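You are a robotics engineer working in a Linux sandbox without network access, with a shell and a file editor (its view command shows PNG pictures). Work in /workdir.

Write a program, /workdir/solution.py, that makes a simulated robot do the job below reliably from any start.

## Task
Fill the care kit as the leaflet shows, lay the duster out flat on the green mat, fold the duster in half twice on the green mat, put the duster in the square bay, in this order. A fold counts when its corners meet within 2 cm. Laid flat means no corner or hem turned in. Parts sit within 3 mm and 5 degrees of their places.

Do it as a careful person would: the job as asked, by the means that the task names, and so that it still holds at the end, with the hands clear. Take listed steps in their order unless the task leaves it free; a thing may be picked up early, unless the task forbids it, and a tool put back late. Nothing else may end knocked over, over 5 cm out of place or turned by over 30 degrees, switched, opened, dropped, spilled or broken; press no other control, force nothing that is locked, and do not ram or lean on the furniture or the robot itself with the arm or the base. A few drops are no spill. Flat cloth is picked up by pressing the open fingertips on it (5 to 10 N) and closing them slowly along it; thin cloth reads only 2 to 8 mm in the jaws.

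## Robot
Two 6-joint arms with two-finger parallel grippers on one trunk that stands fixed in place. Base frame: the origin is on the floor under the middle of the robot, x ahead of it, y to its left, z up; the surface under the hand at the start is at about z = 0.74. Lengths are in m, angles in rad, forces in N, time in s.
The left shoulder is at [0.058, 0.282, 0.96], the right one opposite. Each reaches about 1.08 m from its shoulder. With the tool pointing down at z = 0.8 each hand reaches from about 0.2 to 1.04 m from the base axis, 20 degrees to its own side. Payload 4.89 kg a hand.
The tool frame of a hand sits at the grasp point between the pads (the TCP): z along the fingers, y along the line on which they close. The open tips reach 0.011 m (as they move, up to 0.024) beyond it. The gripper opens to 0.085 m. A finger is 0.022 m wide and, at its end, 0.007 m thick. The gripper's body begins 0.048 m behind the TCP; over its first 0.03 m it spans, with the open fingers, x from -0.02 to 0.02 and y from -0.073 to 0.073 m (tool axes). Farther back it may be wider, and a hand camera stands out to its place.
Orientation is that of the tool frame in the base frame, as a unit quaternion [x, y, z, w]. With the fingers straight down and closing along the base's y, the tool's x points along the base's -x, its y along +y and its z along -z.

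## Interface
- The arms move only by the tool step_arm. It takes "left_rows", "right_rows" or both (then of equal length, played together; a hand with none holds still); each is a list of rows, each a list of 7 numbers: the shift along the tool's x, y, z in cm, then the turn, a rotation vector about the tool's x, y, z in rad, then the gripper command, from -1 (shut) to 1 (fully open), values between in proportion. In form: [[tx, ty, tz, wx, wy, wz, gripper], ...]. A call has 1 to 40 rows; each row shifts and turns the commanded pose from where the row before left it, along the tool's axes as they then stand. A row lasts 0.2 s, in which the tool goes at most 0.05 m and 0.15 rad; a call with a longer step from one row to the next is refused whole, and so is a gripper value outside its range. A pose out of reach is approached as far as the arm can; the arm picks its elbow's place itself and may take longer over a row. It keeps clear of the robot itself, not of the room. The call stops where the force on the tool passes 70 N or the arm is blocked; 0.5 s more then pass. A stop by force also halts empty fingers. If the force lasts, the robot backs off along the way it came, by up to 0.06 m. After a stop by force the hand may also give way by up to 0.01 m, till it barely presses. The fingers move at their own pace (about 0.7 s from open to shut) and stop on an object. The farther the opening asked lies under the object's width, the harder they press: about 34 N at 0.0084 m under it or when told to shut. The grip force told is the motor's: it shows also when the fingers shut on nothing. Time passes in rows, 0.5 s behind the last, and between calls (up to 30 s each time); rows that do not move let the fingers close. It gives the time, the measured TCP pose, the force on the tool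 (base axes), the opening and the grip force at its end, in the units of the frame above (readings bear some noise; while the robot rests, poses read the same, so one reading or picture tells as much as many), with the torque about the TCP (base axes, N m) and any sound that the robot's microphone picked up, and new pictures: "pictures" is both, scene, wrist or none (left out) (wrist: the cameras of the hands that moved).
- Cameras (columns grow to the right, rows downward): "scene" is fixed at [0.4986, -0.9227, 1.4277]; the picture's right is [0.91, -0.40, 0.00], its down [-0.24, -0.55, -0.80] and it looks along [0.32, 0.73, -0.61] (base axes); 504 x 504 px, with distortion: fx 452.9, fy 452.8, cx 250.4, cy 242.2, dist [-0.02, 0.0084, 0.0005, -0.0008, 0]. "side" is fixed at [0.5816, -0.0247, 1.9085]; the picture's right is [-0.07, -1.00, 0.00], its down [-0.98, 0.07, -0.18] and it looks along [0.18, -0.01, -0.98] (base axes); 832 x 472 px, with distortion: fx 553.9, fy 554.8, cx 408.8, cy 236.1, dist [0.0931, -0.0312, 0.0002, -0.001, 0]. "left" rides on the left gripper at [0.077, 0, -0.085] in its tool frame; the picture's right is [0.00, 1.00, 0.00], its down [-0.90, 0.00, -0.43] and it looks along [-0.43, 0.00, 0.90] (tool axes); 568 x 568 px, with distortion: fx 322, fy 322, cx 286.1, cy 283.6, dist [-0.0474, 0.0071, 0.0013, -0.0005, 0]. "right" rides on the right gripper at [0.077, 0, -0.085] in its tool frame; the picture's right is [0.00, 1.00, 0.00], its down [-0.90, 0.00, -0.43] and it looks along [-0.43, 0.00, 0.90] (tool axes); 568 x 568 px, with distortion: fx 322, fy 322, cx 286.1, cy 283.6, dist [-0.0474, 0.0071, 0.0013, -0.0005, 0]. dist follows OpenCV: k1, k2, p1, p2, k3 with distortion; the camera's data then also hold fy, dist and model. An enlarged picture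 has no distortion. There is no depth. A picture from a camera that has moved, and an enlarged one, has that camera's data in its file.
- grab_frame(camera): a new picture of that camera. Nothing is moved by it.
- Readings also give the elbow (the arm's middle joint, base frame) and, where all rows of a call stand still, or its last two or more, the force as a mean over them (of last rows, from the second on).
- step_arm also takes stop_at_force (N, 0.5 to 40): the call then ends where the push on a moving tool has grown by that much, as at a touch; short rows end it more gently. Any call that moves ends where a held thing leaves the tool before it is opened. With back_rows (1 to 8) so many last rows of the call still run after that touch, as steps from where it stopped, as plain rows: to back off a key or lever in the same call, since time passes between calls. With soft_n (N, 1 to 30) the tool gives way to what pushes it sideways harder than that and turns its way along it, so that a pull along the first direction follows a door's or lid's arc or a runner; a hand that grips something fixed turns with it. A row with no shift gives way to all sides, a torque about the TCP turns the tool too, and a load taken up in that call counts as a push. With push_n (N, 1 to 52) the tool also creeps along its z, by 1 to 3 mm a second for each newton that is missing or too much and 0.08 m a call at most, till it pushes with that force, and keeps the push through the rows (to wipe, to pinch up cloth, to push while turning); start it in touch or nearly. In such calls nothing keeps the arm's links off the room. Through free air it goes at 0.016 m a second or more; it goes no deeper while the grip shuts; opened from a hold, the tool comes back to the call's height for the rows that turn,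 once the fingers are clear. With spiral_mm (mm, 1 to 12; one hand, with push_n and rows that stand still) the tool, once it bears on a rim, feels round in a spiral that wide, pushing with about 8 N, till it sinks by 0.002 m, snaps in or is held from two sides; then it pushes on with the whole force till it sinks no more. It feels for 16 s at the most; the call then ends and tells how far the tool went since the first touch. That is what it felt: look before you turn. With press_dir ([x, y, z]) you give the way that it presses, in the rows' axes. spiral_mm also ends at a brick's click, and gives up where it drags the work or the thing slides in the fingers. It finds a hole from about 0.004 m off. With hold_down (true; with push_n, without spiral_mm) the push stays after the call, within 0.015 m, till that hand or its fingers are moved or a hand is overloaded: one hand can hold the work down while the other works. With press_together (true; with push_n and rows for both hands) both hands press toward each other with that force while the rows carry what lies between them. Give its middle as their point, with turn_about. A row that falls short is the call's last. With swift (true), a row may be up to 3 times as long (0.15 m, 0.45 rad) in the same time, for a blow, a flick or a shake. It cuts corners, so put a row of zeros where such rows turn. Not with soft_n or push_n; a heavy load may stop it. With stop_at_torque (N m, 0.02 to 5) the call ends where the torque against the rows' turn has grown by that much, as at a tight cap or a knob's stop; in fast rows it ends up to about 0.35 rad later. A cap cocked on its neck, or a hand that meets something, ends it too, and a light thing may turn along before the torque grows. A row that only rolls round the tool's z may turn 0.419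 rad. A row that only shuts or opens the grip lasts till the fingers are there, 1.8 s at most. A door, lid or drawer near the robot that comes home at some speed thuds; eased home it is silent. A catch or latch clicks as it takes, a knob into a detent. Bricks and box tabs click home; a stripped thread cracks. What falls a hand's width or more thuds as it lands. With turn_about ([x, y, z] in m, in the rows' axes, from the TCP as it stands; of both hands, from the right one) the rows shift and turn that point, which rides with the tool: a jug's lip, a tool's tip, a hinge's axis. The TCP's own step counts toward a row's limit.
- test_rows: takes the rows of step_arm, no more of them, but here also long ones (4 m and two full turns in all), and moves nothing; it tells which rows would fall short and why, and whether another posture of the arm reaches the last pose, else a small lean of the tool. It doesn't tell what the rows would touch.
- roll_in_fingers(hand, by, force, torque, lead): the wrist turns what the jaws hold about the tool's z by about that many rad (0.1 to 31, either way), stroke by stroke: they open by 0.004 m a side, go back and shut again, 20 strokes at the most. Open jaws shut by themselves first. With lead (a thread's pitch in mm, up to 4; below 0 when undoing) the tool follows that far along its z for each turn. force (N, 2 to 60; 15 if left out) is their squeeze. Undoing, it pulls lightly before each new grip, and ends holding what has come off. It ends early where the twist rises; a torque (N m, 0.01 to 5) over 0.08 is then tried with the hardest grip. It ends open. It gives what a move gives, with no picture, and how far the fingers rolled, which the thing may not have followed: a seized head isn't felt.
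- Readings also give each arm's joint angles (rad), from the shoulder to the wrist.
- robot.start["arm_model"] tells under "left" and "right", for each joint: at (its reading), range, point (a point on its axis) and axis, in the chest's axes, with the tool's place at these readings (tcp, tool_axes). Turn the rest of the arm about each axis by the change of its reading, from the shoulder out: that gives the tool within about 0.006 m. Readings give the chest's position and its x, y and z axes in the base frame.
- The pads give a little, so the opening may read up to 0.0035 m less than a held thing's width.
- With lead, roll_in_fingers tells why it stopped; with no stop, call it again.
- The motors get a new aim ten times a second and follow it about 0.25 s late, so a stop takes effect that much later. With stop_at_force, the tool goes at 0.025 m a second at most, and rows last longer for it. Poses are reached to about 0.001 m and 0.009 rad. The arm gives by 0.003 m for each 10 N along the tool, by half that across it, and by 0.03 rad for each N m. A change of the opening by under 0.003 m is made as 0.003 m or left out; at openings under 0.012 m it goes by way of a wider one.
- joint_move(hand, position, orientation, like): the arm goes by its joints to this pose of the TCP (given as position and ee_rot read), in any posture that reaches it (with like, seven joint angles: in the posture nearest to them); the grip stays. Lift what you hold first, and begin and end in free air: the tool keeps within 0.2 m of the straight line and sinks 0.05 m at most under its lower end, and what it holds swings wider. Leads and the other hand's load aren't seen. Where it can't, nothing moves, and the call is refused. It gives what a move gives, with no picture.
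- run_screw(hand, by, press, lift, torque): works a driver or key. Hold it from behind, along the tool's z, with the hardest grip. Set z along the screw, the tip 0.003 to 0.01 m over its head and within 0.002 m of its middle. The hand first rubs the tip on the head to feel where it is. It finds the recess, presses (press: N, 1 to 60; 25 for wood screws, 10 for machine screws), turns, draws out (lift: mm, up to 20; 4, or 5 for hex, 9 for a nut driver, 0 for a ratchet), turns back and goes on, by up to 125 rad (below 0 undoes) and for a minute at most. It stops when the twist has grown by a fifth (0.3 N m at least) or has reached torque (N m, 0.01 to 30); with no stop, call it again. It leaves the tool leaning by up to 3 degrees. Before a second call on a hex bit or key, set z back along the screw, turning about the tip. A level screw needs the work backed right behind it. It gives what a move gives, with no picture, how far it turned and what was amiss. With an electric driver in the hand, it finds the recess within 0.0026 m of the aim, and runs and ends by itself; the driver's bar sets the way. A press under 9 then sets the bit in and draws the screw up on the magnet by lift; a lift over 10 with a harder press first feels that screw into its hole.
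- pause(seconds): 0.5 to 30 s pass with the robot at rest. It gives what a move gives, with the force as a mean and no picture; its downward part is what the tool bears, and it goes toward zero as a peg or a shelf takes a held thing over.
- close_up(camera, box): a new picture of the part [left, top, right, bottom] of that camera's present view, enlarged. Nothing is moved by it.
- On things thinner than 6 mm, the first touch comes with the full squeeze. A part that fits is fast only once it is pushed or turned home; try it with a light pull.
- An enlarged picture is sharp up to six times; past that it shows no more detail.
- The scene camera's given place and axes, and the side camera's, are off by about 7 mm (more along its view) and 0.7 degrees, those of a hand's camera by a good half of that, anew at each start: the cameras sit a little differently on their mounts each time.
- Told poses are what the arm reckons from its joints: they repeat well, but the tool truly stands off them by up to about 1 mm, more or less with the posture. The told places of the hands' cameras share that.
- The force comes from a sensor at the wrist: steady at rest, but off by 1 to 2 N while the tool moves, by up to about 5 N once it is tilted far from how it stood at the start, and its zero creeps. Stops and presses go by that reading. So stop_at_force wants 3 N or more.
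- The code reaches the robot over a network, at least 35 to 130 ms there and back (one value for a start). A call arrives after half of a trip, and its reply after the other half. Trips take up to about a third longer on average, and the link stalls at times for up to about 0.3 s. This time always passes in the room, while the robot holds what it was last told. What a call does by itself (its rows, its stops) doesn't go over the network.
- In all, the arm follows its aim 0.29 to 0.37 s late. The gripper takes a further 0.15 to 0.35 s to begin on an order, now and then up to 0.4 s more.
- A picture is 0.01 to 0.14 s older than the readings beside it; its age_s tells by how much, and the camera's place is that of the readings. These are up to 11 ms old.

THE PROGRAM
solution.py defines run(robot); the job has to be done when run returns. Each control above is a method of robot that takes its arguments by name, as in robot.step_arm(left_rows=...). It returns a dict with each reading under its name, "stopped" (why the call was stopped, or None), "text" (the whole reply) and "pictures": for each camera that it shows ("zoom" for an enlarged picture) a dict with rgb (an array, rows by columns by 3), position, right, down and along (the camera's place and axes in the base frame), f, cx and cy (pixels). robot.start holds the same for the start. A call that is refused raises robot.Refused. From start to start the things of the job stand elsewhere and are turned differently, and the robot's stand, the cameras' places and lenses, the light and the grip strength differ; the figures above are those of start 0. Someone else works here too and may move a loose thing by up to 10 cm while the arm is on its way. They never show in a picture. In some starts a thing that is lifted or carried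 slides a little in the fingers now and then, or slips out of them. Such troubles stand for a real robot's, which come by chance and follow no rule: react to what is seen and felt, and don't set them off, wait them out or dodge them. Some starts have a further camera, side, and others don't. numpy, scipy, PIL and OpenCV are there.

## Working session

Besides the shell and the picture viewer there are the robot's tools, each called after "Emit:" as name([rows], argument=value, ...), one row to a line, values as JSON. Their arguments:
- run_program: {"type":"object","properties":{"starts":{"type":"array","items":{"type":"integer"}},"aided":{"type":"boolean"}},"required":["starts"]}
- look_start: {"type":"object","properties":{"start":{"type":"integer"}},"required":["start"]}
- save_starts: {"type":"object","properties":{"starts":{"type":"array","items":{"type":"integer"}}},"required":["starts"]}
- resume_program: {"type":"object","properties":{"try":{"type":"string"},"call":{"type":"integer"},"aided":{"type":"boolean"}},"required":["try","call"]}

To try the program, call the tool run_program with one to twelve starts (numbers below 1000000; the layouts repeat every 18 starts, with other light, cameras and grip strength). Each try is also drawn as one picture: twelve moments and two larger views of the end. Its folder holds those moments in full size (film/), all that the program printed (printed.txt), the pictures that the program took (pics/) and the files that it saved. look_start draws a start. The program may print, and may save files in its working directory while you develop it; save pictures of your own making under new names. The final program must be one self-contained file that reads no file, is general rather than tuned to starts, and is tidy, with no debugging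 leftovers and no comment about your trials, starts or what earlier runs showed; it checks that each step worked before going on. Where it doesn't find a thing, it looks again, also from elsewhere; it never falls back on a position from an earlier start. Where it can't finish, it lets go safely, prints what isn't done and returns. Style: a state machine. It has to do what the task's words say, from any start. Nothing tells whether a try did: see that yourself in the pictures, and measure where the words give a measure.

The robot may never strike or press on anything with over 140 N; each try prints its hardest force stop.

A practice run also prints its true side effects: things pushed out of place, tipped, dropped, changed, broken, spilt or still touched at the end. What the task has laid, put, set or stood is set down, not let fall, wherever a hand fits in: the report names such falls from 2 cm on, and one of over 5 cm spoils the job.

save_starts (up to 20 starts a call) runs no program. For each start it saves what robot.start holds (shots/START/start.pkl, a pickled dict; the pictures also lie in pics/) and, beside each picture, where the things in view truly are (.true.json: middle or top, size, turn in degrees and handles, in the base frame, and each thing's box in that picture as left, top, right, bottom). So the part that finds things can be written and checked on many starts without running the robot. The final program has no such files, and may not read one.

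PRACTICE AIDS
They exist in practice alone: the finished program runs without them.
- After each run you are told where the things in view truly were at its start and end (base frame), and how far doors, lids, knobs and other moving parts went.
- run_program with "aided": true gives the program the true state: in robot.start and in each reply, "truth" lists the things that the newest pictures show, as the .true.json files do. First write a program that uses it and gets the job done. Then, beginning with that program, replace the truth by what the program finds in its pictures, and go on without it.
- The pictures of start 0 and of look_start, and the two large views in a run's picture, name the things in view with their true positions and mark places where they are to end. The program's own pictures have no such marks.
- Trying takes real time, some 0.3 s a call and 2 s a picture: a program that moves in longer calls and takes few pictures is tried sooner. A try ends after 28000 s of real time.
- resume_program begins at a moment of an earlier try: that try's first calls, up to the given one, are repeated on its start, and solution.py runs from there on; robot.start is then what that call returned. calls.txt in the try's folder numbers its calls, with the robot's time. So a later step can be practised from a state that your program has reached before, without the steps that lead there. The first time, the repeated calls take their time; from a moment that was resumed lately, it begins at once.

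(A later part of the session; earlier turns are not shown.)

```bash
cd /workdir; cat src/r_spread.py src/e_shape.py src/n_station.py src/y_run.py
```

```text
# ---------------------------------------------------------------- spreading the duster

HANG = 0.315
DRAWING_OUT = ((0.27, HANG - 0.02), (0.26, HANG - 0.05), (0.035, 0.055), (0.0, 0.025), (0.0, 0.012))
CLEAN_CUT = 0.0085

# What was last done to the duster, and where the fingers left it.
Lay = namedtuple("Lay", "kind held")


class Spreading:
    """The states that lay the duster out flat on the mat."""

    def __init__(self, duster):
        self.duster, self.station = duster, duster.station
        self.then = None
        self.chance = np.random.default_rng(0)
        self.forget()

    def forget(self):
        self.last = Lay(None, [])
        self.pair = None
        self.rounds = self.misses = self.idle = 0
        self.best_area = 0.0
        self.smoothed, self.cures = False, 0

    @property
    def home(self):
        """Where the middle of the flat duster is to be: on the mat, and in reach of both hands."""
        return self.station.on_mat(-0.025, np.clip(-0.25 * self.station.mat[1], -0.02, 0.02))

    # ---- states

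    def survey(self):
        """Looks at the duster and decides what it needs."""
        self.rounds += 1
        if self.rounds > V.get('rounds', 45):
            raise Trouble("the duster cannot be laid flat")
        shape = self.duster.find()
        if not self.smoothed and self.trailing_hem(shape):
            return self.smooth
        if shape.open:
            aslant, shape = shape, self.duster.look_at_corners()
            turned = self.turned_corners(shape)
            if self.is_flat(shape, aslant) and (self.cures or not turned):
                return self.stretch
            cures = (self.brush_corners, self.untuck, self.rub_corners)[:3 if self.is_square(shape, 0.016) else 1]
            if turned and self.cures < len(cures):
                self.cures += 1
                return cures[self.cures - 1]
        self.idle = 0 if shape.open or shape.area > self.best_area + 0.04 else self.idle + (self.misses != 1)
        self.best_area = max(self.best_area, shape.area)
        cost, self.pair = self.best_pair(shape)
        if self.last.kind == "corner" and cost > 2.5:
            cost, self.pair = min((cost, self.pair), self.diagonal(shape), key=lambda option: option[0])
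        return self.lay_by_hem if cost < (7.0 if self.last.kind else 2.5) and self.idle < 3 else self.lay_by_corner

    def smooth(self):
        """Slides the duster back by the hem that trailed, which draws out what the fingers left of a ridge."""
        left, right = self.trailing_hem(self.duster.shape)
        middle, along = (left.xy + right.xy) / 2, unit(left.xy - right.xy)
        way = np.sign(middle[0] - self.duster.shape.middle[0])
        start = middle + 0.013 * way * across(along)
        end = np.array([way * max(way * self.home[0] + 0.135, way * start[0] + 0.035), self.home[1]])
        self.duster.slide_by_both({h: [start + SIDE[h] * 0.115 * along, end + (0, SIDE[h] * 0.115)] for h in HANDS})
        self.smoothed = True
        return self.survey

    def brush_corners(self):
        for corner in self.turned_corners(self.duster.shape):
            self.duster.brush(corner)
        return self.survey

    def untuck(self):
        """Slides a corner out over the edge of the bench and back: the edge peels open what is folded under."""
        duster, station = self.duster, self.station
        shape = duster.shape
        ahead, left = max(self.turned_corners(shape), key=lambda corner: corner.cut).xy - shape.middle
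        if ahead > 0:
            self.turn_round(np.sign(left))
            shape = duster.find()
        if shape.open:
            pose = np.append(station.on_mat(station.edge + 0.108, self.home[1] - station.mat[1]), station.mat[2])
            duster.slide_by_both({h: [placed((-0.1, SIDE[h] * 0.11), at) for at in (shape.pose, pose)] for h in HANDS})
            duster.slide_by_both({h: [placed((x, SIDE[h] * 0.11), pose) for x in (0.125, 0.205)] for h in HANDS})
        self.last = Lay("slide", [])
        return self.survey

    def turn_round(self, way):
        """Turns the flat duster by a quarter turn, to the left or to the right."""
        pose, shares = self.duster.shape.pose, np.linspace(0.0, 1.0, 7)
        turn = way * np.pi / 2 - pose[2]
        poses = [np.append(pose[:2] + share * (self.home - pose[:2]) + (0.0, 0.04 * np.sin(np.pi * share)), pose[2] + share * turn)
                 for share in shares]
        self.duster.slide_by_both({h: [placed(SIDE[h] * np.array([way * 0.11, 0.11]), at) for at in poses] for h in HANDS}, turn)

    def rub_corners(self):
        self.draw_diagonals()
        return self.survey

    def stretch(self):
        """Pulls the last wrinkles out, so that the halves will be equal."""
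        self.draw_diagonals()
        ready = self.duster.find().open and self.is_square(self.duster.look_at_corners(), 0.014, 0.14)
        return self.then if ready else self.survey

    def draw_diagonals(self):
        """Rubs outward at both ends of each diagonal; right over a corner that is turned in."""
        corners = self.duster.shape.box_corners()
        for pair in ((corners[0], corners[2]), (corners[1], corners[3])):
            self.duster.slide_by_both({hand: [corner.xy + inset * corner.inward
                                              for inset in ((0.055, 0.008) if corner.cut > CLEAN_CUT else (0.026, 0.014))]
                                       for hand, corner in zip(HANDS, pair)})

    def lay_by_corner(self):
        """Hangs the duster from one tip and draws it out sideways: its far end is then a true corner."""
        duster = self.duster
        hand, tip = min(((h, t) for h in HANDS for t in duster.shape.tips), key=lambda pick: self.tip_cost(*pick))
        pinch = self.hem_pinch(tip, heading(-SIDE[hand])) if tip.flat else self.nip(tip)
        side, x = SIDE[hand], self.home[0] - 0.01
        start = max(self.home[1] - 0.11, -0.13) if hand == "left" else self.home[1] + 0.25
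        done = duster.pinch({hand: pinch}, over=0.04) and duster.carry({hand: [(pinch.xy, 0.1)]})
        if done:
            self.station.rest(HANDS[hand == "left"])
            duster.yaw[hand] = -side * 0.5
            done = duster.carry({hand: [((x, start + side * 0.25), 0.3), ((x, start + side * 0.17), 0.44)]})
        if done:
            duster.shake(hand)
            duster.expected = np.array([x, start + side * 0.19])
            done = duster.carry({hand: [((x, start), 0.40), ((x, start + side * 0.03), 0.33), ((x, start + side * 0.38), 0.02)]})
            self.best_area = 0.0
        return self.finish("corner", [hand], done)

    def lay_by_hem(self):
        """Hangs the duster from two tips and draws it out over the mat, with the same face up."""
        duster, shape, (left, right) = self.duster, self.duster.shape, self.pair
        along = unit(left.xy - right.xy)
        clean = self.is_hem(shape, left, right)
        pinches = {hand: self.pinch_at(tip, -SIDE[hand] * along) for hand, tip in zip(HANDS, self.pair)}
        half = norm(pinches["left"].xy - pinches["right"].xy) / 2 - (0.001 if clean else 0.008)
        ahead = np.sign(across(along) @ (shape.middle - left.xy))

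        def both(*points):
            y = self.home[1] if clean else max(self.home[1] + 0.01, self.station.mat[1] - 0.125 + half)
            return {h: [((self.home[0] + ahead * x, y + SIDE[h] * half), height) for x, height in points] for h in HANDS}

        done = duster.pinch(pinches) and duster.carry({h: [(p.xy, 0.08)] for h, p in pinches.items()})
        if done:
            for hand, pinch in pinches.items():
                yaw = duster.yaw[hand] - wrap(bearing(along) - np.pi / 2)
                yaw -= wrap(yaw, np.pi / 2) * bool(pinch.stay)
                duster.yaw[hand] = np.clip(yaw, -2.7, 2.7)
            duster.expected = self.home
            done = duster.carry(both((0.0, 0.25), (-0.08, HANG)))
        if done:
            half = half if clean else duster.pull_taut()
            end = 0.145 if clean or ahead > 0 else 0.12
            done = duster.carry(both(*((end - back, height) for back, height in DRAWING_OUT)))
        return self.finish("hem", HANDS, done)

    def finish(self, kind, hands, done):
        if done:
            self.last = Lay(kind, [self.duster.tips(hand)[:2] for hand in hands])
            self.smoothed, self.cures = False, 0
        self.misses = 0 if done else self.misses + 1
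        self.duster.let_go(hands)
        return self.survey

    # ---- judging

    def trailing_hem(self, shape):
        """The left and right corner of the hem that trailed in the last lay, if the duster lies nearly open."""
        if len(self.last.held) == 2 and shape.area > 0.78:
            for left, right, _ in self.pairs(shape):
                if (left.xy[1] - right.xy[1] > 0.26 and self.is_hem(shape, left, right)
                        and not self.was_held(left) and not self.was_held(right)):
                    return left, right
        return None

    def turned_corners(self, shape):
        return [tip for tip in shape.tips if tip.cut > CLEAN_CUT] if shape.open else []

    def was_held(self, tip):
        return any(norm(xy - tip.xy) < 0.08 for xy in self.last.held)

    def is_square(self, shape, flaw=0.01, half=0.143):
        return shape.open and shape.half.min() > half and shape.flaw < flaw and shape.lies_within(self.station.mat, MAT_SIDE / 2)

    def is_flat(self, shape, aslant):
        """A corner that looks short from above but whole from aslant is not turned in: it curls up a little."""
        return self.is_square(shape) and all(tip.cut < 0.014 and aslant.gap_to(tip.xy) < 0.006 for tip in self.turned_corners(shape))

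    @staticmethod
    def is_hem(shape, left, right):
        """Whether two tips are flat corners with a whole, straight hem between them."""
        return (left.flat and right.flat and abs(norm(left.xy - right.xy) - 0.295) < 0.015
                and shape.gap_to(np.linspace(left.xy, right.xy, 11)[1:-1]).max() < 0.015)

    # ---- planning

    def awkwardness(self, hand, tip):
        """What speaks against this hand taking this tip: the reach, and the tray beside the mat."""
        xy = tip.xy + 0.025 * tip.inward
        return max(stretch_of(hand, xy) - 0.92, 0) / 0.01 + max(self.station.mat[1] - 0.17 - xy[1], 0) / 0.005

    def luck(self):
        """A little chance, so that what has failed is not repeated for ever."""
        return self.chance.random() * min(self.misses + self.idle, 3)

    def tip_cost(self, hand, tip):
        """Far ends of the duster are likely to be corners; the one that trailed last is a clean one."""
        far = norm(tip.xy - self.last.held[0]) if self.last.kind == "corner" else self.duster.shape.span_from(tip.xy)
        return (0.05 * max(tip.angle - 1.6, 0) - far + 0.03 * self.awkwardness(hand, tip)
                + 0.08 * (hand == "right") + 0.02 * self.luck())

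    def pairs(self, shape):
        """The pairs of tips, left one first, that the hands can take together, and how awkward that is."""
        for left in shape.tips:
            for right in shape.tips:
                hem = left.xy - right.xy
                if norm(hem) > 0.21 and hem[1] > -0.2 * norm(hem):
                    room = room_between([tip.xy + 0.03 * tip.inward for tip in (left, right)])
                    if room > 0.12:
                        yield left, right, (self.awkwardness("left", left) + self.awkwardness("right", right)
                                            + 0.8 * abs(unit(hem)[0]) + 0.5 * self.luck())

    def best_pair(self, shape):
        """The two tips that are most like the ends of one hem, and how unlike they are."""
        options = [(np.inf, None)]
        for left, right, cost in self.pairs(shape):
            hem = left.xy - right.xy
            sides = (shape.outline - left.xy) @ across(unit(hem))
            cost += max((norm(hem) - 0.302) / 0.008, (0.29 - norm(hem)) / 0.025, 0) + min(sides.max(), -sides.min()) / 0.04
            for tip, way in ((left, -unit(hem)), (right, unit(hem))):
                if tip.flat:
                    cost += min(abs(np.arccos(tip.inward @ way) - np.pi / 4) / 0.4, 1.0) + 20 * max(tip.cut - CLEAN_CUT, 0)
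                elif shape.span_from(tip.xy) > 0.32 and shape.span_from(tip.xy) > shape.length - 0.012:
                    cost += 0.6
                else:
                    cost += 1.0 + min(abs(tip.angle - np.pi / 2) / 0.5, 1.5)
            if self.was_held(left) and self.was_held(right):
                cost += 3.0
            options.append((cost, (left, right)))
        return min(options, key=lambda option: option[0])

    def diagonal(self, shape):
        """The two ends of the drawn-out duster. Laid from these it is a triangle, whose point is a third corner."""
        options = [(2.5 + cost + (shape.length - norm(left.xy - right.xy)) / 0.02 + max(0.32 - shape.length, 0) / 0.01,
                    (left, right)) for left, right, cost in self.pairs(shape)]
        return min(options + [(np.inf, None)], key=lambda option: option[0])

    def pinch_at(self, tip, toward):
        """How one end of a hem is taken. A way that has missed, or has taken two layers, is not tried twice."""
        shape = self.duster.shape
        way = 0 if shape.open else (self.misses + self.idle) % 3
        if abs(tip.angle - np.pi / 2) > 0.4:
            return self.nip(tip)
        if way == 2:
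            return Pinch(shape.nearest(tip.xy) + 0.01 * tip.inward, tip.inward, 0.032)
        return self.hem_pinch(tip, -toward if way else toward)

    def nip(self, tip):
        """A small pinch that takes a tip and little else."""
        more = 0.005 * (self.misses % 3)
        return Pinch(tip.xy + (0.014 + more) * tip.inward, tip.inward, 0.04 + more)

    def hem_pinch(self, tip, toward):
        """A pinch across that edge of a square tip which runs most nearly toward.

        On the open duster it spares the very corner, which would keep a bend.
        """
        shape, gap = self.duster.shape, 0.036 + 0.005 * (self.misses % 3)
        side = np.sign(across(tip.inward) @ toward) or 1.0
        edge = heading(bearing(tip.inward) + side * tip.angle / 2)
        foot = shape.nearest(tip.xy + (0.034 if shape.open else 0.014) * edge)
        inward = -side * across(edge)
        return Pinch(foot + (gap / 2 + 0.006) * inward, inward, gap, 0.95)


# ---------------------------------------------------------------- the duster's outline

# A pointed place of the outline: its angle, and the direction in which the cloth lies from it.
# A flat one is where two straight edges would meet squarely; cut is how far the cloth stays short of that.
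Tip = namedtuple("Tip", "xy angle inward flat cut", defaults=(False, 0.0))
STEP = 0.002


def is_yellow(view):
    red, blue = view.tone @ RED, view.tone @ BLUE
    return (red + 0.3 * blue < -0.07) & (blue < 0.04) & (red > -0.26) & (red < 0.17)


class Shape:
    """The duster as seen from above. Of several views, the steepest has the say at each place."""

    def __init__(self, views, plan):
        points = lifted(plan.xy, 0.003)
        votes, seen = np.zeros((2, *plan.xy.shape[:2]))
        for view in views:
            weight = view.sees(points) / (0.05 + norm(plan.xy - view.place[:2])) ** 4
            votes += weight * (view.at(view.pixels(points), is_yellow(view).astype(np.float32)) - 0.49)
            seen += weight
        mask = largest(morph(morph(votes > 0, cv2.MORPH_CLOSE, 1), cv2.MORPH_OPEN, 1))
        mask = ndimage.binary_fill_holes(mask)
        self.views = views
        self.area = mask.sum() * plan.cell ** 2 / DUSTER_SIDE ** 2
        self.found = self.area > 0.03
        if self.found:
            self.unseen = plan.xy[morph(mask, cv2.MORPH_DILATE, 3) & (seen == 0)]
            self.middle = plan.xy[mask].mean(0)
            self.outline = self.even_outline(plan.outline(mask))
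            self.length = max(self.span_from(xy) for xy in self.outline[::2])
            self.pose, self.half = self.fit_box()
            self.flaw = self.gap_to(placed(box_outline(*self.half, 25, trim=0.025)[0], self.pose)).max()
            self.open = self.area > 0.84 and self.flaw < 0.022
            self.tips = self.find_corners()
            self.tips += [tip for tip in (self.box_corners() if self.open else self.find_tips())
                          if all(norm(tip.xy - corner.xy) > 0.03 for corner in self.tips)]

    @staticmethod
    def even_outline(border):
        """The border, smoothed and with evenly spaced points."""
        border = ndimage.gaussian_filter1d(border, 1.0, axis=0, mode="wrap")
        closed = np.vstack([border, border[:1]])
        run = np.append(0, np.cumsum(norm(np.diff(closed, axis=0))))
        return np.column_stack([np.interp(np.arange(0, run[-1], STEP), run, axis) for axis in closed.T])

    def angles(self, arm):
        """At each point of the outline: the inner angle between the points so far on and back, and its middle."""
        on, back = (np.roll(self.outline, way * int(arm / STEP), 0) - self.outline for way in (-1, 1))
        start = np.arctan2(on[:, 1], on[:, 0])
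        angle = (np.arctan2(back[:, 1], back[:, 0]) - start) % (2 * np.pi)
        return angle, start + angle / 2

    def find_tips(self):
        sharp = self.angles(0.014)[0]
        angle, middle = self.angles(0.028)
        both = sharp + angle
        peaks = (both == ndimage.minimum_filter1d(both, 21, mode="wrap")) & (both < np.radians(295))
        return [Tip(self.outline[i], angle[i], heading(middle[i])) for i in np.flatnonzero(peaks)]

    def edge_lines(self, way):
        """For each point of the outline, the line through a stretch further on or back: middle, direction, scatter."""
        steps = np.arange(9, 41)
        stretch = self.outline[(np.arange(len(self.outline))[:, None] + way * steps) % len(self.outline)]
        middle = stretch.mean(1)
        direction = unit(np.einsum("k,nkj->nj", steps - steps.mean(), stretch))
        return middle, direction, np.einsum("nkj,nj->nk", stretch - middle[:, None], across(direction)).std(1)

    def find_corners(self):
        (a, on, rough_on), (b, back, rough_back) = self.edge_lines(1), self.edge_lines(-1)
        angle = np.arctan2(np.sum(across(on) * back, -1), np.sum(on * back, -1))
        meet = a + on * (np.sum((b - a) * across(back), -1) / np.minimum(np.sum(on * across(back), -1), -0.1))[:, None]
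        rough = np.maximum(rough_on, rough_back)
        flaw = np.abs(angle - np.pi / 2) / 0.3 + rough / 0.002 + norm(meet - self.outline) / 0.01
        good = (np.abs(angle - np.pi / 2) < 0.27) & (rough < 0.0022) & (norm(meet - self.outline) < 0.022)
        peaks = good & (flaw == ndimage.minimum_filter1d(np.where(good, flaw, np.inf), 41, mode="wrap"))
        return [Tip(meet[i], angle[i], unit(on[i] + back[i]), True, self.gap_to(meet[i])) for i in np.flatnonzero(peaks)]

    def span_from(self, xy):
        return norm(self.outline - xy).max()

    def gap_to(self, points):
        return norm(np.asarray(points)[..., None, :] - self.outline).min(-1)

    def fit_box(self):
        """The rectangle that the outline follows: its pose and its half sides."""
        centre, size, degrees = cv2.minAreaRect(self.outline.astype(np.float32))
        yaw = wrap(np.radians(degrees), np.pi / 2)
        size = size if abs(wrap(np.radians(degrees) - yaw, np.pi)) < 0.1 else size[::-1]

        def misses(s):
            return np.max(np.abs(placed(self.outline - s[:2], (0, 0, -s[2]))) - s[3:], axis=1)

        box = least_squares(misses, [*centre, yaw, *np.divide(size, 2)], loss="cauchy", f_scale=0.003, x_scale=0.001).x
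        return box[:3], box[3:]

    def box_corners(self):
        places = placed(self.half * np.array([(1, 1), (-1, 1), (-1, -1), (1, -1)]), self.pose)
        return [Tip(xy, np.pi / 2, unit(self.pose[:2] - xy), True, self.gap_to(xy)) for xy in places]

    def nearest(self, xy):
        return self.outline[np.argmin(norm(self.outline - xy))]

    def lies_within(self, pose, half):
        return (np.abs(placed(self.outline - pose[:2], (0, 0, -pose[2]))) < half).all()


# ---------------------------------------------------------------- looking round the bench

class Station:
    """The hands with their cameras, and the place of the mat that all else is reckoned from."""

    def __init__(self, robot):
        self.robot = robot
        self.arms = Arms(robot)
        self.mount = dict.fromkeys(HANDS)
        self.bench = dict.fromkeys(HANDS)
        self.mat = self.edge = None

    def on_mat(self, ahead, left):
        return placed((ahead, left), self.mat)

    def snap(self, hand):
        picture = self.robot.grab_frame(camera=hand)["pictures"][hand]
        return View(picture, mount=self.mount[hand], bench=self.bench[hand])

    def look(self, hand, xy, height, yaw=0.0):
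        """A picture from the open hand held so high over xy, or as near to that as it reaches."""
        out = np.asarray(xy, float) - ARM_FOOT[hand]
        out *= min(1.0, np.interp(height, (0.13, 0.33, 0.41), (0.89, 0.835, 0.785)) / norm(out))
        place = lifted(ARM_FOOT[hand] + out, height)
        self.make_room(hand, place)
        self.arms.move(hand, *self.arms.approach(hand, place, tool(yaw), OPEN), Aim())
        return self.snap(hand)

    def rest_place(self, hand):
        side = 0.0 if self.mat is None else self.mat[1]
        return np.array([0.62, side + 0.40 * SIDE[hand], BENCH_Z + 0.24])

    def rest(self, *hands):
        self.arms.together({h: self.arms.approach(h, self.rest_place(h), tool()) for h in hands})

    def make_room(self, hand, place):
        """Takes the other hand out of the way of a hand that is to go to place."""
        other = HANDS[hand == "left"]
        if (place[1] - self.arms.place(other)[1]) * SIDE[hand] < 0.33:
            self.rest(other)

    def find_mat(self):
        pictures = self.robot.start["pictures"]
        views = [View(picture, on_hand=name in HANDS) for name, picture in pictures.items()]
        for hand, side in (("right", -0.15), ("left", 0.15), ("right", -0.45), ("left", 0.45)):
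            self.mat = spot_mat(views)
            if self.mat is not None:
                return
            views.append(self.look(hand, (0.7, side), 0.3))
        raise Trouble("the green mat is not to be seen")

    def calibrate(self, hand):
        """Finds how the hand's camera sits, from three views of the mat's edges."""
        side, views = SIDE[hand], []
        for shift in (0.0, 0.04):
            for ahead, left, height, yaw in ((-0.04, 0.06, 0.30, 0.0), (-0.05, 0.10, 0.26, -1.57),
                                             (-0.09, 0.14, 0.15, 0.7)):
                views.append(self.look(hand, self.on_mat(ahead - shift, side * left), height + shift, side * yaw))
            fit = fit_mat(views, self.mat)
            edge = None if fit is None else fit_bench_edge(views, fit[0])
            if edge is not None:
                (self.mat, self.mount[hand]), self.edge = fit, edge
                rgb = np.concatenate([view.rgb for view in views])
                self.bench[hand] = np.median(tones(rgb[is_wood(rgb)]), 0)
                return
        raise Trouble("the %s camera does not show the edges of the mat" % hand)


# ---------------------------------------------------------------- the state machine

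def run(robot):
    station = Station(robot)
    duster = Duster(station)
    spreading = Spreading(duster)
    kit = Kit(station, spreading.survey)
    folding = Folding(duster, kit, spreading)
    spreading.then = folding.fold_once

    def prepare():
        station.find_mat()
        for hand in HANDS:
            station.calibrate(hand)
        return kit.find_part

    state = prepare
    try:
        while state is not None:
            state = state()
    except (Trouble, robot.Refused) as trouble:
        print("Not done:", trouble)
    station.rest(*HANDS)
```

```bash
cd /workdir; cat dev/devrun.py dev/head.py dev/exp.py dev/lib.py dev/ops.py dev/f2.py dev/fs.py dev/last.sh dev/lastn.sh; ls runs | tail -30
```

```text
import sys, inspect, functools, traceback
exec(open('/workdir/dev/lib.py').read())
T0=time.time(); LOG=open('log.txt','w')
def log(*a): print(*a,file=LOG,flush=True)
def short(x):
    if isinstance(x,Shape): return 'S'
    if isinstance(x,View): return 'V'
    if isinstance(x,Part): return x.name
    if isinstance(x,Rot): return 'R'
    if isinstance(x,np.ndarray): return str(np.round(x,4).tolist()) if x.size<9 else 'A%s'%(x.shape,)
    if isinstance(x,(float,np.floating)): return '%.4g'%x
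    if isinstance(x,dict): return '{'+','.join('%s:%s'%(k,short(v)) for k,v in x.items())+'}'
    if isinstance(x,(list,tuple)): return '('+','.join(map(short,x[:8]))+')'
    if inspect.ismethod(x): return x.__name__
    return str(x)[:40]
TRUTH={}
class Proxy:
    def __init__(s,r): s.r=r; s.start=r.start; s.Refused=r.Refused; s.n=0; s.note(r.start)
    def note(s,r):
        for t in r.get('truth') or []: TRUTH[t['name'].split()[-1]]=t
    def __getattr__(s,name):
        def call(**k):
            r=getattr(s.r,name)(**k); s.n+=1; s.note(r)
            who='<'.join(f.function for f in inspect.stack(0)[1:6] if f.function not in('together','move','call','wrapped','run','<module>','_run_code','_run_module_as_main'))
            if name=='step_arm':
                hs=[h for h in HANDS if h+'_rows' in k]
                log('   #%d t=%.0f/%.0f'%(s.n,r['clock'],time.time()-T0),who,{a:b for a,b in k.items() if 'rows' not in a} or '',*['%s%s F%s w%.1f'%(h[0],np.round(r[h+'_position'],4).tolist(),r[h+'_wrist_force'],1000*r[h+'_gripper_width']) for h in hs],('STOP '+r['stopped'][:90]) if r['stopped'] else '')
                m=re.search(r'[^\n]*(short|reach|block|itself)[^\n]*',r['text'])
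                if m: log('   TEXT',m.group(0)[:400])
            elif name=='grab_frame':
                tr={t['name'].split()[-1]:t for t in r.get('truth') or []}
                log('   #%d pic'%s.n,k['camera'],*['%s%s%s'%(n,t['centre'],' TILT%s'%t['tilt'] if t.get('tilt') else '') for n,t in tr.items() if n in WATCH and 'centre' in t],*([tr['duster']['own_corners'],tr['duster']['lies_open'],tr['duster']['top_z']] if 'duster' in tr and 'cloth' in WATCH else []))
            return r
        return call
WATCH={'tin','brush','bottle','slicker','tray'}
def trace(cls,*names):
    for n in names:
        def mk(f,n):
            @functools.wraps(f)
            def wrapped(*a,**k):
                r=f(*a,**k); log(n+short(a[1:] if cls else a),'->',short(r)); return r
            return wrapped
        if cls: setattr(cls,n,mk(getattr(cls,n),n))
        else: globals()[n]=mk(globals()[n],n)
trace(Kit,'find_part','stage_part','insert_part','check_part','check_kit','stand_part_up','inspect','is_seated','grasp','seat','carry')
trace(None,'fit_tray','fit_mat','fit_bench_edge')
_cal=Station.calibrate
def calibrate(self,hand):
    _cal(self,hand); pickle.dump(dict(mount=self.mount,bench=self.bench,mat=self.mat),open('cal.pkl','wb'))
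Station.calibrate=calibrate

def drawshape(views,shape,centre,half=0.27,extra=(),cell=0.001):
    plan=Plan(centre,half*0.8,half,cell); im=plan.draw(views[0],0.003)[0].clip(0,255).astype(np.uint8).copy()
    def px(p): q=(np.asarray(p)[:2]-plan.origin)/plan.cell; return int(round(q[1])),int(round(q[0]))
    for t in shape.tips:
        if t.flat: cv2.putText(im,'%.0f'%(t.cut*1000),px(t.xy-0.014*t.inward+(0.006,-0.01)),0,0.6,(255,255,255),2)
    for p in extra: cv2.circle(im,px(p),5,(255,0,255),1)
    return im
NS=[0]; LASTV=[]
def corners(): return np.array(TRUTH['duster']['own_corners']) if 'duster' in TRUTH else np.zeros((0,3))
def record(shape,tag=''):
    d=TRUTH.get('duster',{})
    im=drawshape(shape.views,shape,shape.middle,extra=corners())
    cv2.putText(im,'%s.%d %s a%.3f o%s'%(START,NS[0],tag,shape.area,d.get('lies_open')),(4,16),0,0.55,(255,255,255),2)
    cv2.imwrite('s%02d.png'%NS[0],im[:,:,::-1])
    K=corners(); D=[round(1000*norm(K[i]-K[j])) for i,j in ((0,1),(2,3),(0,3),(1,2),(0,2),(1,3))] if len(K) else ''
    log('SHAPE',NS[0],tag,'area %.3f'%shape.area,'open',d.get('lies_open'),'top',d.get('top_z'),'box',short(shape.pose),np.round(2000*shape.half).tolist(),'flaw %.0f'%(1000*shape.flaw),'cuts',[round(1000*t.cut) for t in shape.tips if t.flat],'D',D,'corners',K.tolist()); NS[0]+=1
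_find=Duster.find
def find(self):
    shape=_find(self); record(shape); return shape
Duster.find=find
_lac=Duster.look_at_corners
def lac(self):
    shape=_lac(self); NS[0]-=1; record(shape,'c'); return shape
Duster.look_at_corners=lac
trace(Spreading,'survey','lay_by_corner','lay_by_hem','best_pair','diagonal','finish','brush_corners','untuck','turn_round','rub_corners','stretch')
trace(Duster,'pinch','carry','pull_taut')
trace(Folding,'fold_once','fold_again','pack','turn_packet','check_strip','check_packet','check_bay','start_over','fetch'); trace(Folding,'feed_into_jaws'); trace(Spreading,'smooth')
START=int(re.search(r'start(\d+)',os.getcwd()).group(1)) if 'start' in os.getcwd() else 0
V={}
_run=run
def run(robot):
    _run(Proxy(robot))
def skip_kit():
    def find_part(self):
        st=self.station; c=st.mat[1]; k=0; st.look('left',(0.7,c+0.33),0.3)
        for name,w in (('tin',.055),('brush',.032),('bottle',.034),('slicker',.024)):
            t=TRUTH[name]; xy=np.array(t['centre'][:2])
            if xy[1]<c+0.42 and xy[0]>0.65 or xy[1]<c+0.3:
                yaw=wrap(np.radians(t['yaw']-90),np.pi) if name=='brush' else 0
                to=np.array([0.62+0.07*k,c+0.555]); k+=1
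                self.arms.move('left',*self.arms.approach('left',lifted(xy,0.04),tool(yaw),min(w+0.025,OPEN)),Aim(gap=w-0.01))
                self.arms.move('left',*self.arms.approach('left',lifted(to,0.042),tool(1.57)),Aim(gap=OPEN),Aim(lifted(to,CLEAR)))
        return self.then
    Kit.find_part=find_part
def resumed(robot,run):
    C=pickle.load(open('/workdir/runs/%s/cal.pkl'%run,'rb')); st=Station(Proxy(robot)); st.mount,st.bench,st.mat=C['mount'],C['bench'],C['mat']; st.edge=-0.215
    for h in HANDS: st.arms.gap[h]=SHUT if st.arms.width(h)<0.01 else min(st.arms.width(h),OPEN)
    return st
def turn_no(name):
    f='/workdir/dev/count_'+name; n=int(open(f).read()) if os.path.exists(f) else 0; open(f,'w').write(str(n+1)); return n
def job(robot,run):
    st=resumed(robot,run); du=Duster(st); sp=Spreading(du); kit=Kit(st,sp.survey); kit.waiting=[]; kit.tray=np.array([0.78,round(st.mat[1],2)-0.31,0.0])
    fo=Folding(du,kit,sp); sp.then=fo.fold_once; du.expected=sp.home
    return st,du,sp,fo
def play(state):
    while state is not None: state=state()
NZ=[0]
def zoom(st,hand,xy,half=0.04,tag=''):
    v=View(st.robot.grab_frame(camera=hand)['pictures'][hand],mount=st.mount[hand]); u=v.pixels(lifted(xy,0.004)); r=norm(v.pixels(lifted(np.add(xy[:2],(0,half)),0.004))-u)
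    box=[int(np.clip(a,0,567)) for a in (u[0]-r,u[1]-r,u[0]+r,u[1]+r)]
    im=np.asarray(st.robot.close_up(camera=hand,box=box)['pictures']['zoom']['rgb']).copy()
    cv2.putText(im,tag,(4,26),0,0.9,(255,255,255),2); cv2.imwrite('z%02d.png'%NZ[0],im[:,:,::-1]); NZ[0]+=1; log('ZOOM',tag,corners().tolist())
def scene(st,xy,tag='',h=0.07,half=0.24,cam='scene'):
    v=View(st.robot.start['pictures'][cam] if cam in st.robot.start.get('pictures',{}) else st.robot.grab_frame(camera=cam)['pictures'][cam],on_hand=False)
    u=v.pixels(lifted(xy,h)); r=half*v.focal[0]/norm(lifted(xy,h)-v.place)
    box=[int(np.clip(a,0,503)) for a in (u[0]-r,u[1]-r*0.8,u[0]+r,u[1]+r*0.8)]
    im=np.asarray(st.robot.close_up(camera=cam,box=box)['pictures']['zoom']['rgb']).copy()
    cv2.putText(im,tag,(4,26),0,0.9,(255,255,255),2); cv2.imwrite('z%02d.png'%NZ[0],im[:,:,::-1]); NZ[0]+=1; log('SCENE',tag,corners().tolist())
exec(open('/workdir/dev/exp.py').read())
skip_kit()
_fp=Kit.find_part
def fp(self):
    self.tray=np.array([0.78,round(self.station.mat[1],2)-0.31,0.0]); return _fp(self)
Kit.find_part=fp
def truth(st):
    st.robot.grab_frame(camera='scene'); return corners().copy()
def close(st,hand,target,tag,half=0.05):
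    v=View(st.robot.grab_frame(camera=hand)['pictures'][hand],mount=st.mount[hand]); u=v.pixels(target); r=half*v.focal[0]/norm(target-v.place)
    box=[int(np.clip(a,0,567)) for a in (u[0]-r,u[1]-r,u[0]+r,u[1]+r)]
    im=np.asarray(st.robot.close_up(camera=hand,box=box)['pictures']['zoom']['rgb']).copy()
    cv2.putText(im,tag,(4,40),0,1.4,(255,255,255),3); cv2.imwrite('z%02d.png'%NZ[0],im[:,:,::-1]); NZ[0]+=1
exec(open('/workdir/dev/head.py').read())
def hump(du,P,g0,g1,lift,force=9,near='left',tag=''):
    A=du.arms; st=du.station
    A.together({h:[du.aim(h,p.xy,0.018,gap=g0,level=True,rows=2)] for h,p in P.items()})
    A.together({h:[du.aim(h,p.xy,0.003,gap=g0,level=True,speed=CREEP)] for h,p in P.items()},stop_at_force=4)
    A.together({h:[Aim(rows=2)] for h in P},push_n=force)
    gs=np.linspace(g0,g1,5)[1:]
    A.together({h:[Aim(A.place(h)-A.turn(h).apply(UP)*(tip_reach(g)-tip_reach(g0)),gap=g,rows=2) for g in gs] for h in P},push_n=force)
    hem=lifted(P[near].xy-(0.022,0),0.015); close(st,near,hem,tag+' hump',0.04)
    A.together({h:[Aim(A.place(h)+(lift+0.002)*UP,speed=CREEP)] for h in P})
    A.together({h:[Aim(gap=g,rows=2) for g in np.linspace(g1,0.013,4)[1:]]+[Aim(gap=SHUT,rows=3)] for h in P})
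    close(st,near,hem,tag+' shut',0.04)
VAR=[(0.085,0.035,0.006),(0.085,0.05,0.008),(0.065,0.035,0.005),(0.085,0.045,0.015)]
def run(robot):
    n=turn_no('a'); var=VAR[n]
    st,du,sp,fo=job(robot,'044_start70'); A=du.arms
    du.lean['left']=np.array([0.4,0.0])
    for h in HANDS: du.yaw[h]=unwound(h,A.place(h),yaw_of(leaning(-du.lean[h])*A.turn(h)))
    P={'left':Pinch(np.array([0.6428,-0.0896]),np.array([0,1.]),0.065),'right':Pinch(np.array([0.7523,-0.0897]),np.array([0,1.]),0.065)}
    hump(du,P,*var,tag=str(n)); K0=truth(st)
    du.carry({h:[(du.tips(h)[:2],0.18)] for h in HANDS},speed=0.06)
    K=truth(st); log('K',var,np.round(1000*K0[:,1]).tolist(),np.round(1000*(K-du.tips('left'))).astype(int).tolist(),'w',A.width('left'),A.width('right'))
import glob,os,pickle,json,time,sys
for _f in sorted(glob.glob('/workdir/src/[a-y]_*.py')): exec(compile(open(_f).read(),_f,'exec'))
np.set_printoptions(precision=4,suppress=True,linewidth=200)
def tile(ims,cols,out='/workdir/dev/m.png',H=None):
    ims=[np.clip(i,0,255).astype(np.uint8) for i in ims]
    if H: ims=[cv2.resize(i,(int(i.shape[1]*H/i.shape[0]),H),interpolation=cv2.INTER_AREA) for i in ims]
    h=max(i.shape[0] for i in ims); ims=[np.pad(i,((0,h-i.shape[0]),(0,0),(0,0))) for i in ims]
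    rows=[np.hstack(ims[i:i+cols]) for i in range(0,len(ims),cols)]
    W=max(r.shape[1] for r in rows)
    cv2.imwrite(out,np.vstack([np.pad(r,((0,0),(0,W-r.shape[1]),(0,0))) for r in rows])[:,:,::-1])
import re,ast
def picfile(run,n):
    L=[int(m) for m in re.findall(r'#(\d+) pic',open('/workdir/runs/%s/log.txt'%run).read())]
    F=[f for f in sorted(glob.glob('/workdir/runs/%s/pics/*.png'%run),key=lambda f:int(os.path.basename(f).split('_')[0])) if not os.path.basename(f).startswith('000')]
    return F[L.index(n)]
def load(run,n):
    f=picfile(run,n); p=json.load(open(f[:-3]+'json')); p['rgb']=cv2.imread(f)[:,:,::-1]; h=f.split('_')[-1][:-4]
    txt=open('/workdir/runs/%s/log.txt'%run).read()
    cal='/workdir/runs/%s/cal.pkl'%run
    if os.path.exists(cal):
        C=pickle.load(open(cal,'rb')); return View(p,mount=C['mount'][h],bench=C['bench'][h])
    M=[ast.literal_eval(m) for m in re.findall(r'fit_mat.*-> (.*)',txt)]
    rgb=cv2.imread(picfile(run,3 if h=='left' else 10))[:,:,::-1].astype(np.float32)
    return View(p,mount=np.array(M[h=='right'][1]),bench=np.median(tones(rgb[is_wood(rgb)]),0))
import re,sys,glob,ast
import numpy as np
for d in sorted(glob.glob('/workdir/runs/%s_*'%sys.argv[1]),key=lambda d:int(d.split('start')[1])):
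    if sys.argv[2:] and d.split('start')[1] not in sys.argv[2:]: continue
    L=open(d+'/log.txt').read().split('\n'); out=[]; S={}
    for l in L:
        if l.startswith('SHAPE'):
            n=int(l.split()[1]); a=float(re.search(r'area ([\d.]+)',l).group(1)); K=np.array(ast.literal_eval(l.split('corners')[1].strip()))
            box=re.search(r'\] \[([\d.]+), ([\d.]+)\] flaw',l); cuts=re.search(r'cuts (\[.*?\])',l).group(1)
            t='%d:%.2f'%(n,a)
            if len(K):
                z=''.join(' %d'%round(1000*(k[2]-.741)) for k in K)
                D=np.linalg.norm(K[:,None]-K,axis=2)*1000; D2=np.linalg.norm(K[:,None,:2]-K[:,:2],axis=2)*1000
                if a>0.84: t+=' %sx%s c%s z%s'%(box.group(1)[:-2],box.group(2)[:-2],cuts.replace(' ',''),z)
                elif D.max()<90: t+=' %sx%s F2 3D%d xy%d z%s'%(box.group(1)[:-2],box.group(2)[:-2],D.max(),D2.max(),z)
                elif min(max(D[0,1],D[2,3]),max(D[0,3],D[1,2]))<60 and a>0.44: t+=' %sx%s F1 3D%d xy%d z%s'%(box.group(1)[:-2],box.group(2)[:-2],min(max(D[0,1],D[2,3]),max(D[0,3],D[1,2])),min(max(D2[0,1],D2[2,3]),max(D2[0,3],D2[1,2])),z)
            if n in S: out[S[n]]='['+t+']'
            else: S[n]=len(out); out.append('['+t+']')
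        m=re.match(r'finish\((\w+),.*,(\w+)\)',l)
        if m: out.append(m.group(1)+('' if m.group(2)=='True' else '-FAIL'))
        m=re.match(r'(smooth|brush_corners|untuck|turn_round|rub_corners|stretch|start_over|fold_once|fold_again|pack|\w+_x)\(',l)
        if m and m.group(1) not in('fold_once','fold_again','pack'): out.append(m.group(1)[:6])
    print(d.split('_')[-1],' '.join(out)); print()
import re,sys,glob,ast
import numpy as np
# per start: fold-2 widths and the corner offsets (mm) from their mean
for d in sorted(glob.glob('/workdir/runs/%s_*'%sys.argv[1]),key=lambda d:int(d.split('start')[1])):
    L=open(d+'/log.txt').read().split('\n'); print(d.split('_')[-1],[l for l in L if l.startswith('V ')])
    w=[]; last=''
    for l in L:
        if re.search(r'(pinch|carry|scoop)<(fold|pack)',l): w.append('/'.join(re.findall(r' w([\d.]+)',l))+('!' if 'STOP' in l and 'stop_at' not in l else ''))
        if l.startswith('SHAPE') and w:
            K=np.array(ast.literal_eval(l.split('corners')[1].strip())); pose=ast.literal_eval(re.search(r'box (\[.*?\])',l).group(1))
            print('   w',' '.join(w[-3:]),'| yaw %.2f'%pose[2],re.search(r'\] (\[[\d., ]+\]) flaw (\d+)',l).groups(),np.round(1000*(K-[pose[0],pose[1],0.741])).astype(int).tolist() if len(K) else ''); w=[]
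exec(open('/workdir/dev/lib.py').read())
# fs.py H crop run:start:n ...
H=int(sys.argv[1]); cols=int(sys.argv[2]); ims=[]
for a in sys.argv[3:]:
    r,s,ns=a.split(':')
    for n in ns.split(','):
        im=cv2.imread('/workdir/runs/%s_start%s/s%02d.png'%(r,s,int(n)))[:,:,::-1].copy()
        L=[l for l in open('/workdir/runs/%s_start%s/log.txt'%(r,s)) if l.startswith('SHAPE %s '%n)][-1]
        a=float(re.search(r'area ([\d.]+)',L).group(1)); h,w=im.shape[:2]
        k=115 if a<0.33 else 185
        im=np.ascontiguousarray(im[h//2-k:h//2+k,w//2-k:w//2+k]); im=cv2.resize(im,(H,H),interpolation=cv2.INTER_CUBIC); cv2.putText(im,'%s.%s'%(s,n),(4,16),0,0.55,(255,255,255),2); ims.append(im)
tile(ims,cols,H=H)
#!/bin/bash
# last.sh cols H pattern
cd /workdir; d=$(ls -d runs/* | tail -1); echo $d; grep "${3:-SHAPE\|ZOOM\|SCENE\|STOP\|False}" $d/log.txt | cut -c1-250; tail -5 $d/printed.txt; python3 dev/z.py $1 $2 $(basename $d | cut -c1-3); date
#!/bin/bash
# lastn.sh N cols H pattern
cd /workdir; D=$(ls -d runs/* | tail -$1); for d in $D; do echo $d $(tail -n2 $d/printed.txt); grep "${4:-^K \|STOP.*[^e] 70}" $d/log.txt | cut -c1-260; done
python3 - $2 $3 $D <<'PY'
exec(open('/workdir/dev/lib.py').read())
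ims=[cv2.imread(f)[:,:,::-1] for d in sys.argv[3:] for f in sorted(glob.glob('/workdir/'+d+'/z*.png'))]
if ims: tile(ims,int(sys.argv[1]),H=int(sys.argv[2]))
PY
date
048_start72
048_start73
048_start74
048_start75
048_start76
048_start77
048_start78
048_start79
048_start80
048_start81
048_start82
048_start83
049_start70
050_start70
051_start84
051_start85
051_start86
051_start87
051_start88
051_start89
051_start90
051_start91
051_start92
051_start93
051_start94
051_start95
052_start70
053_start70
054_start70
055_start70
```

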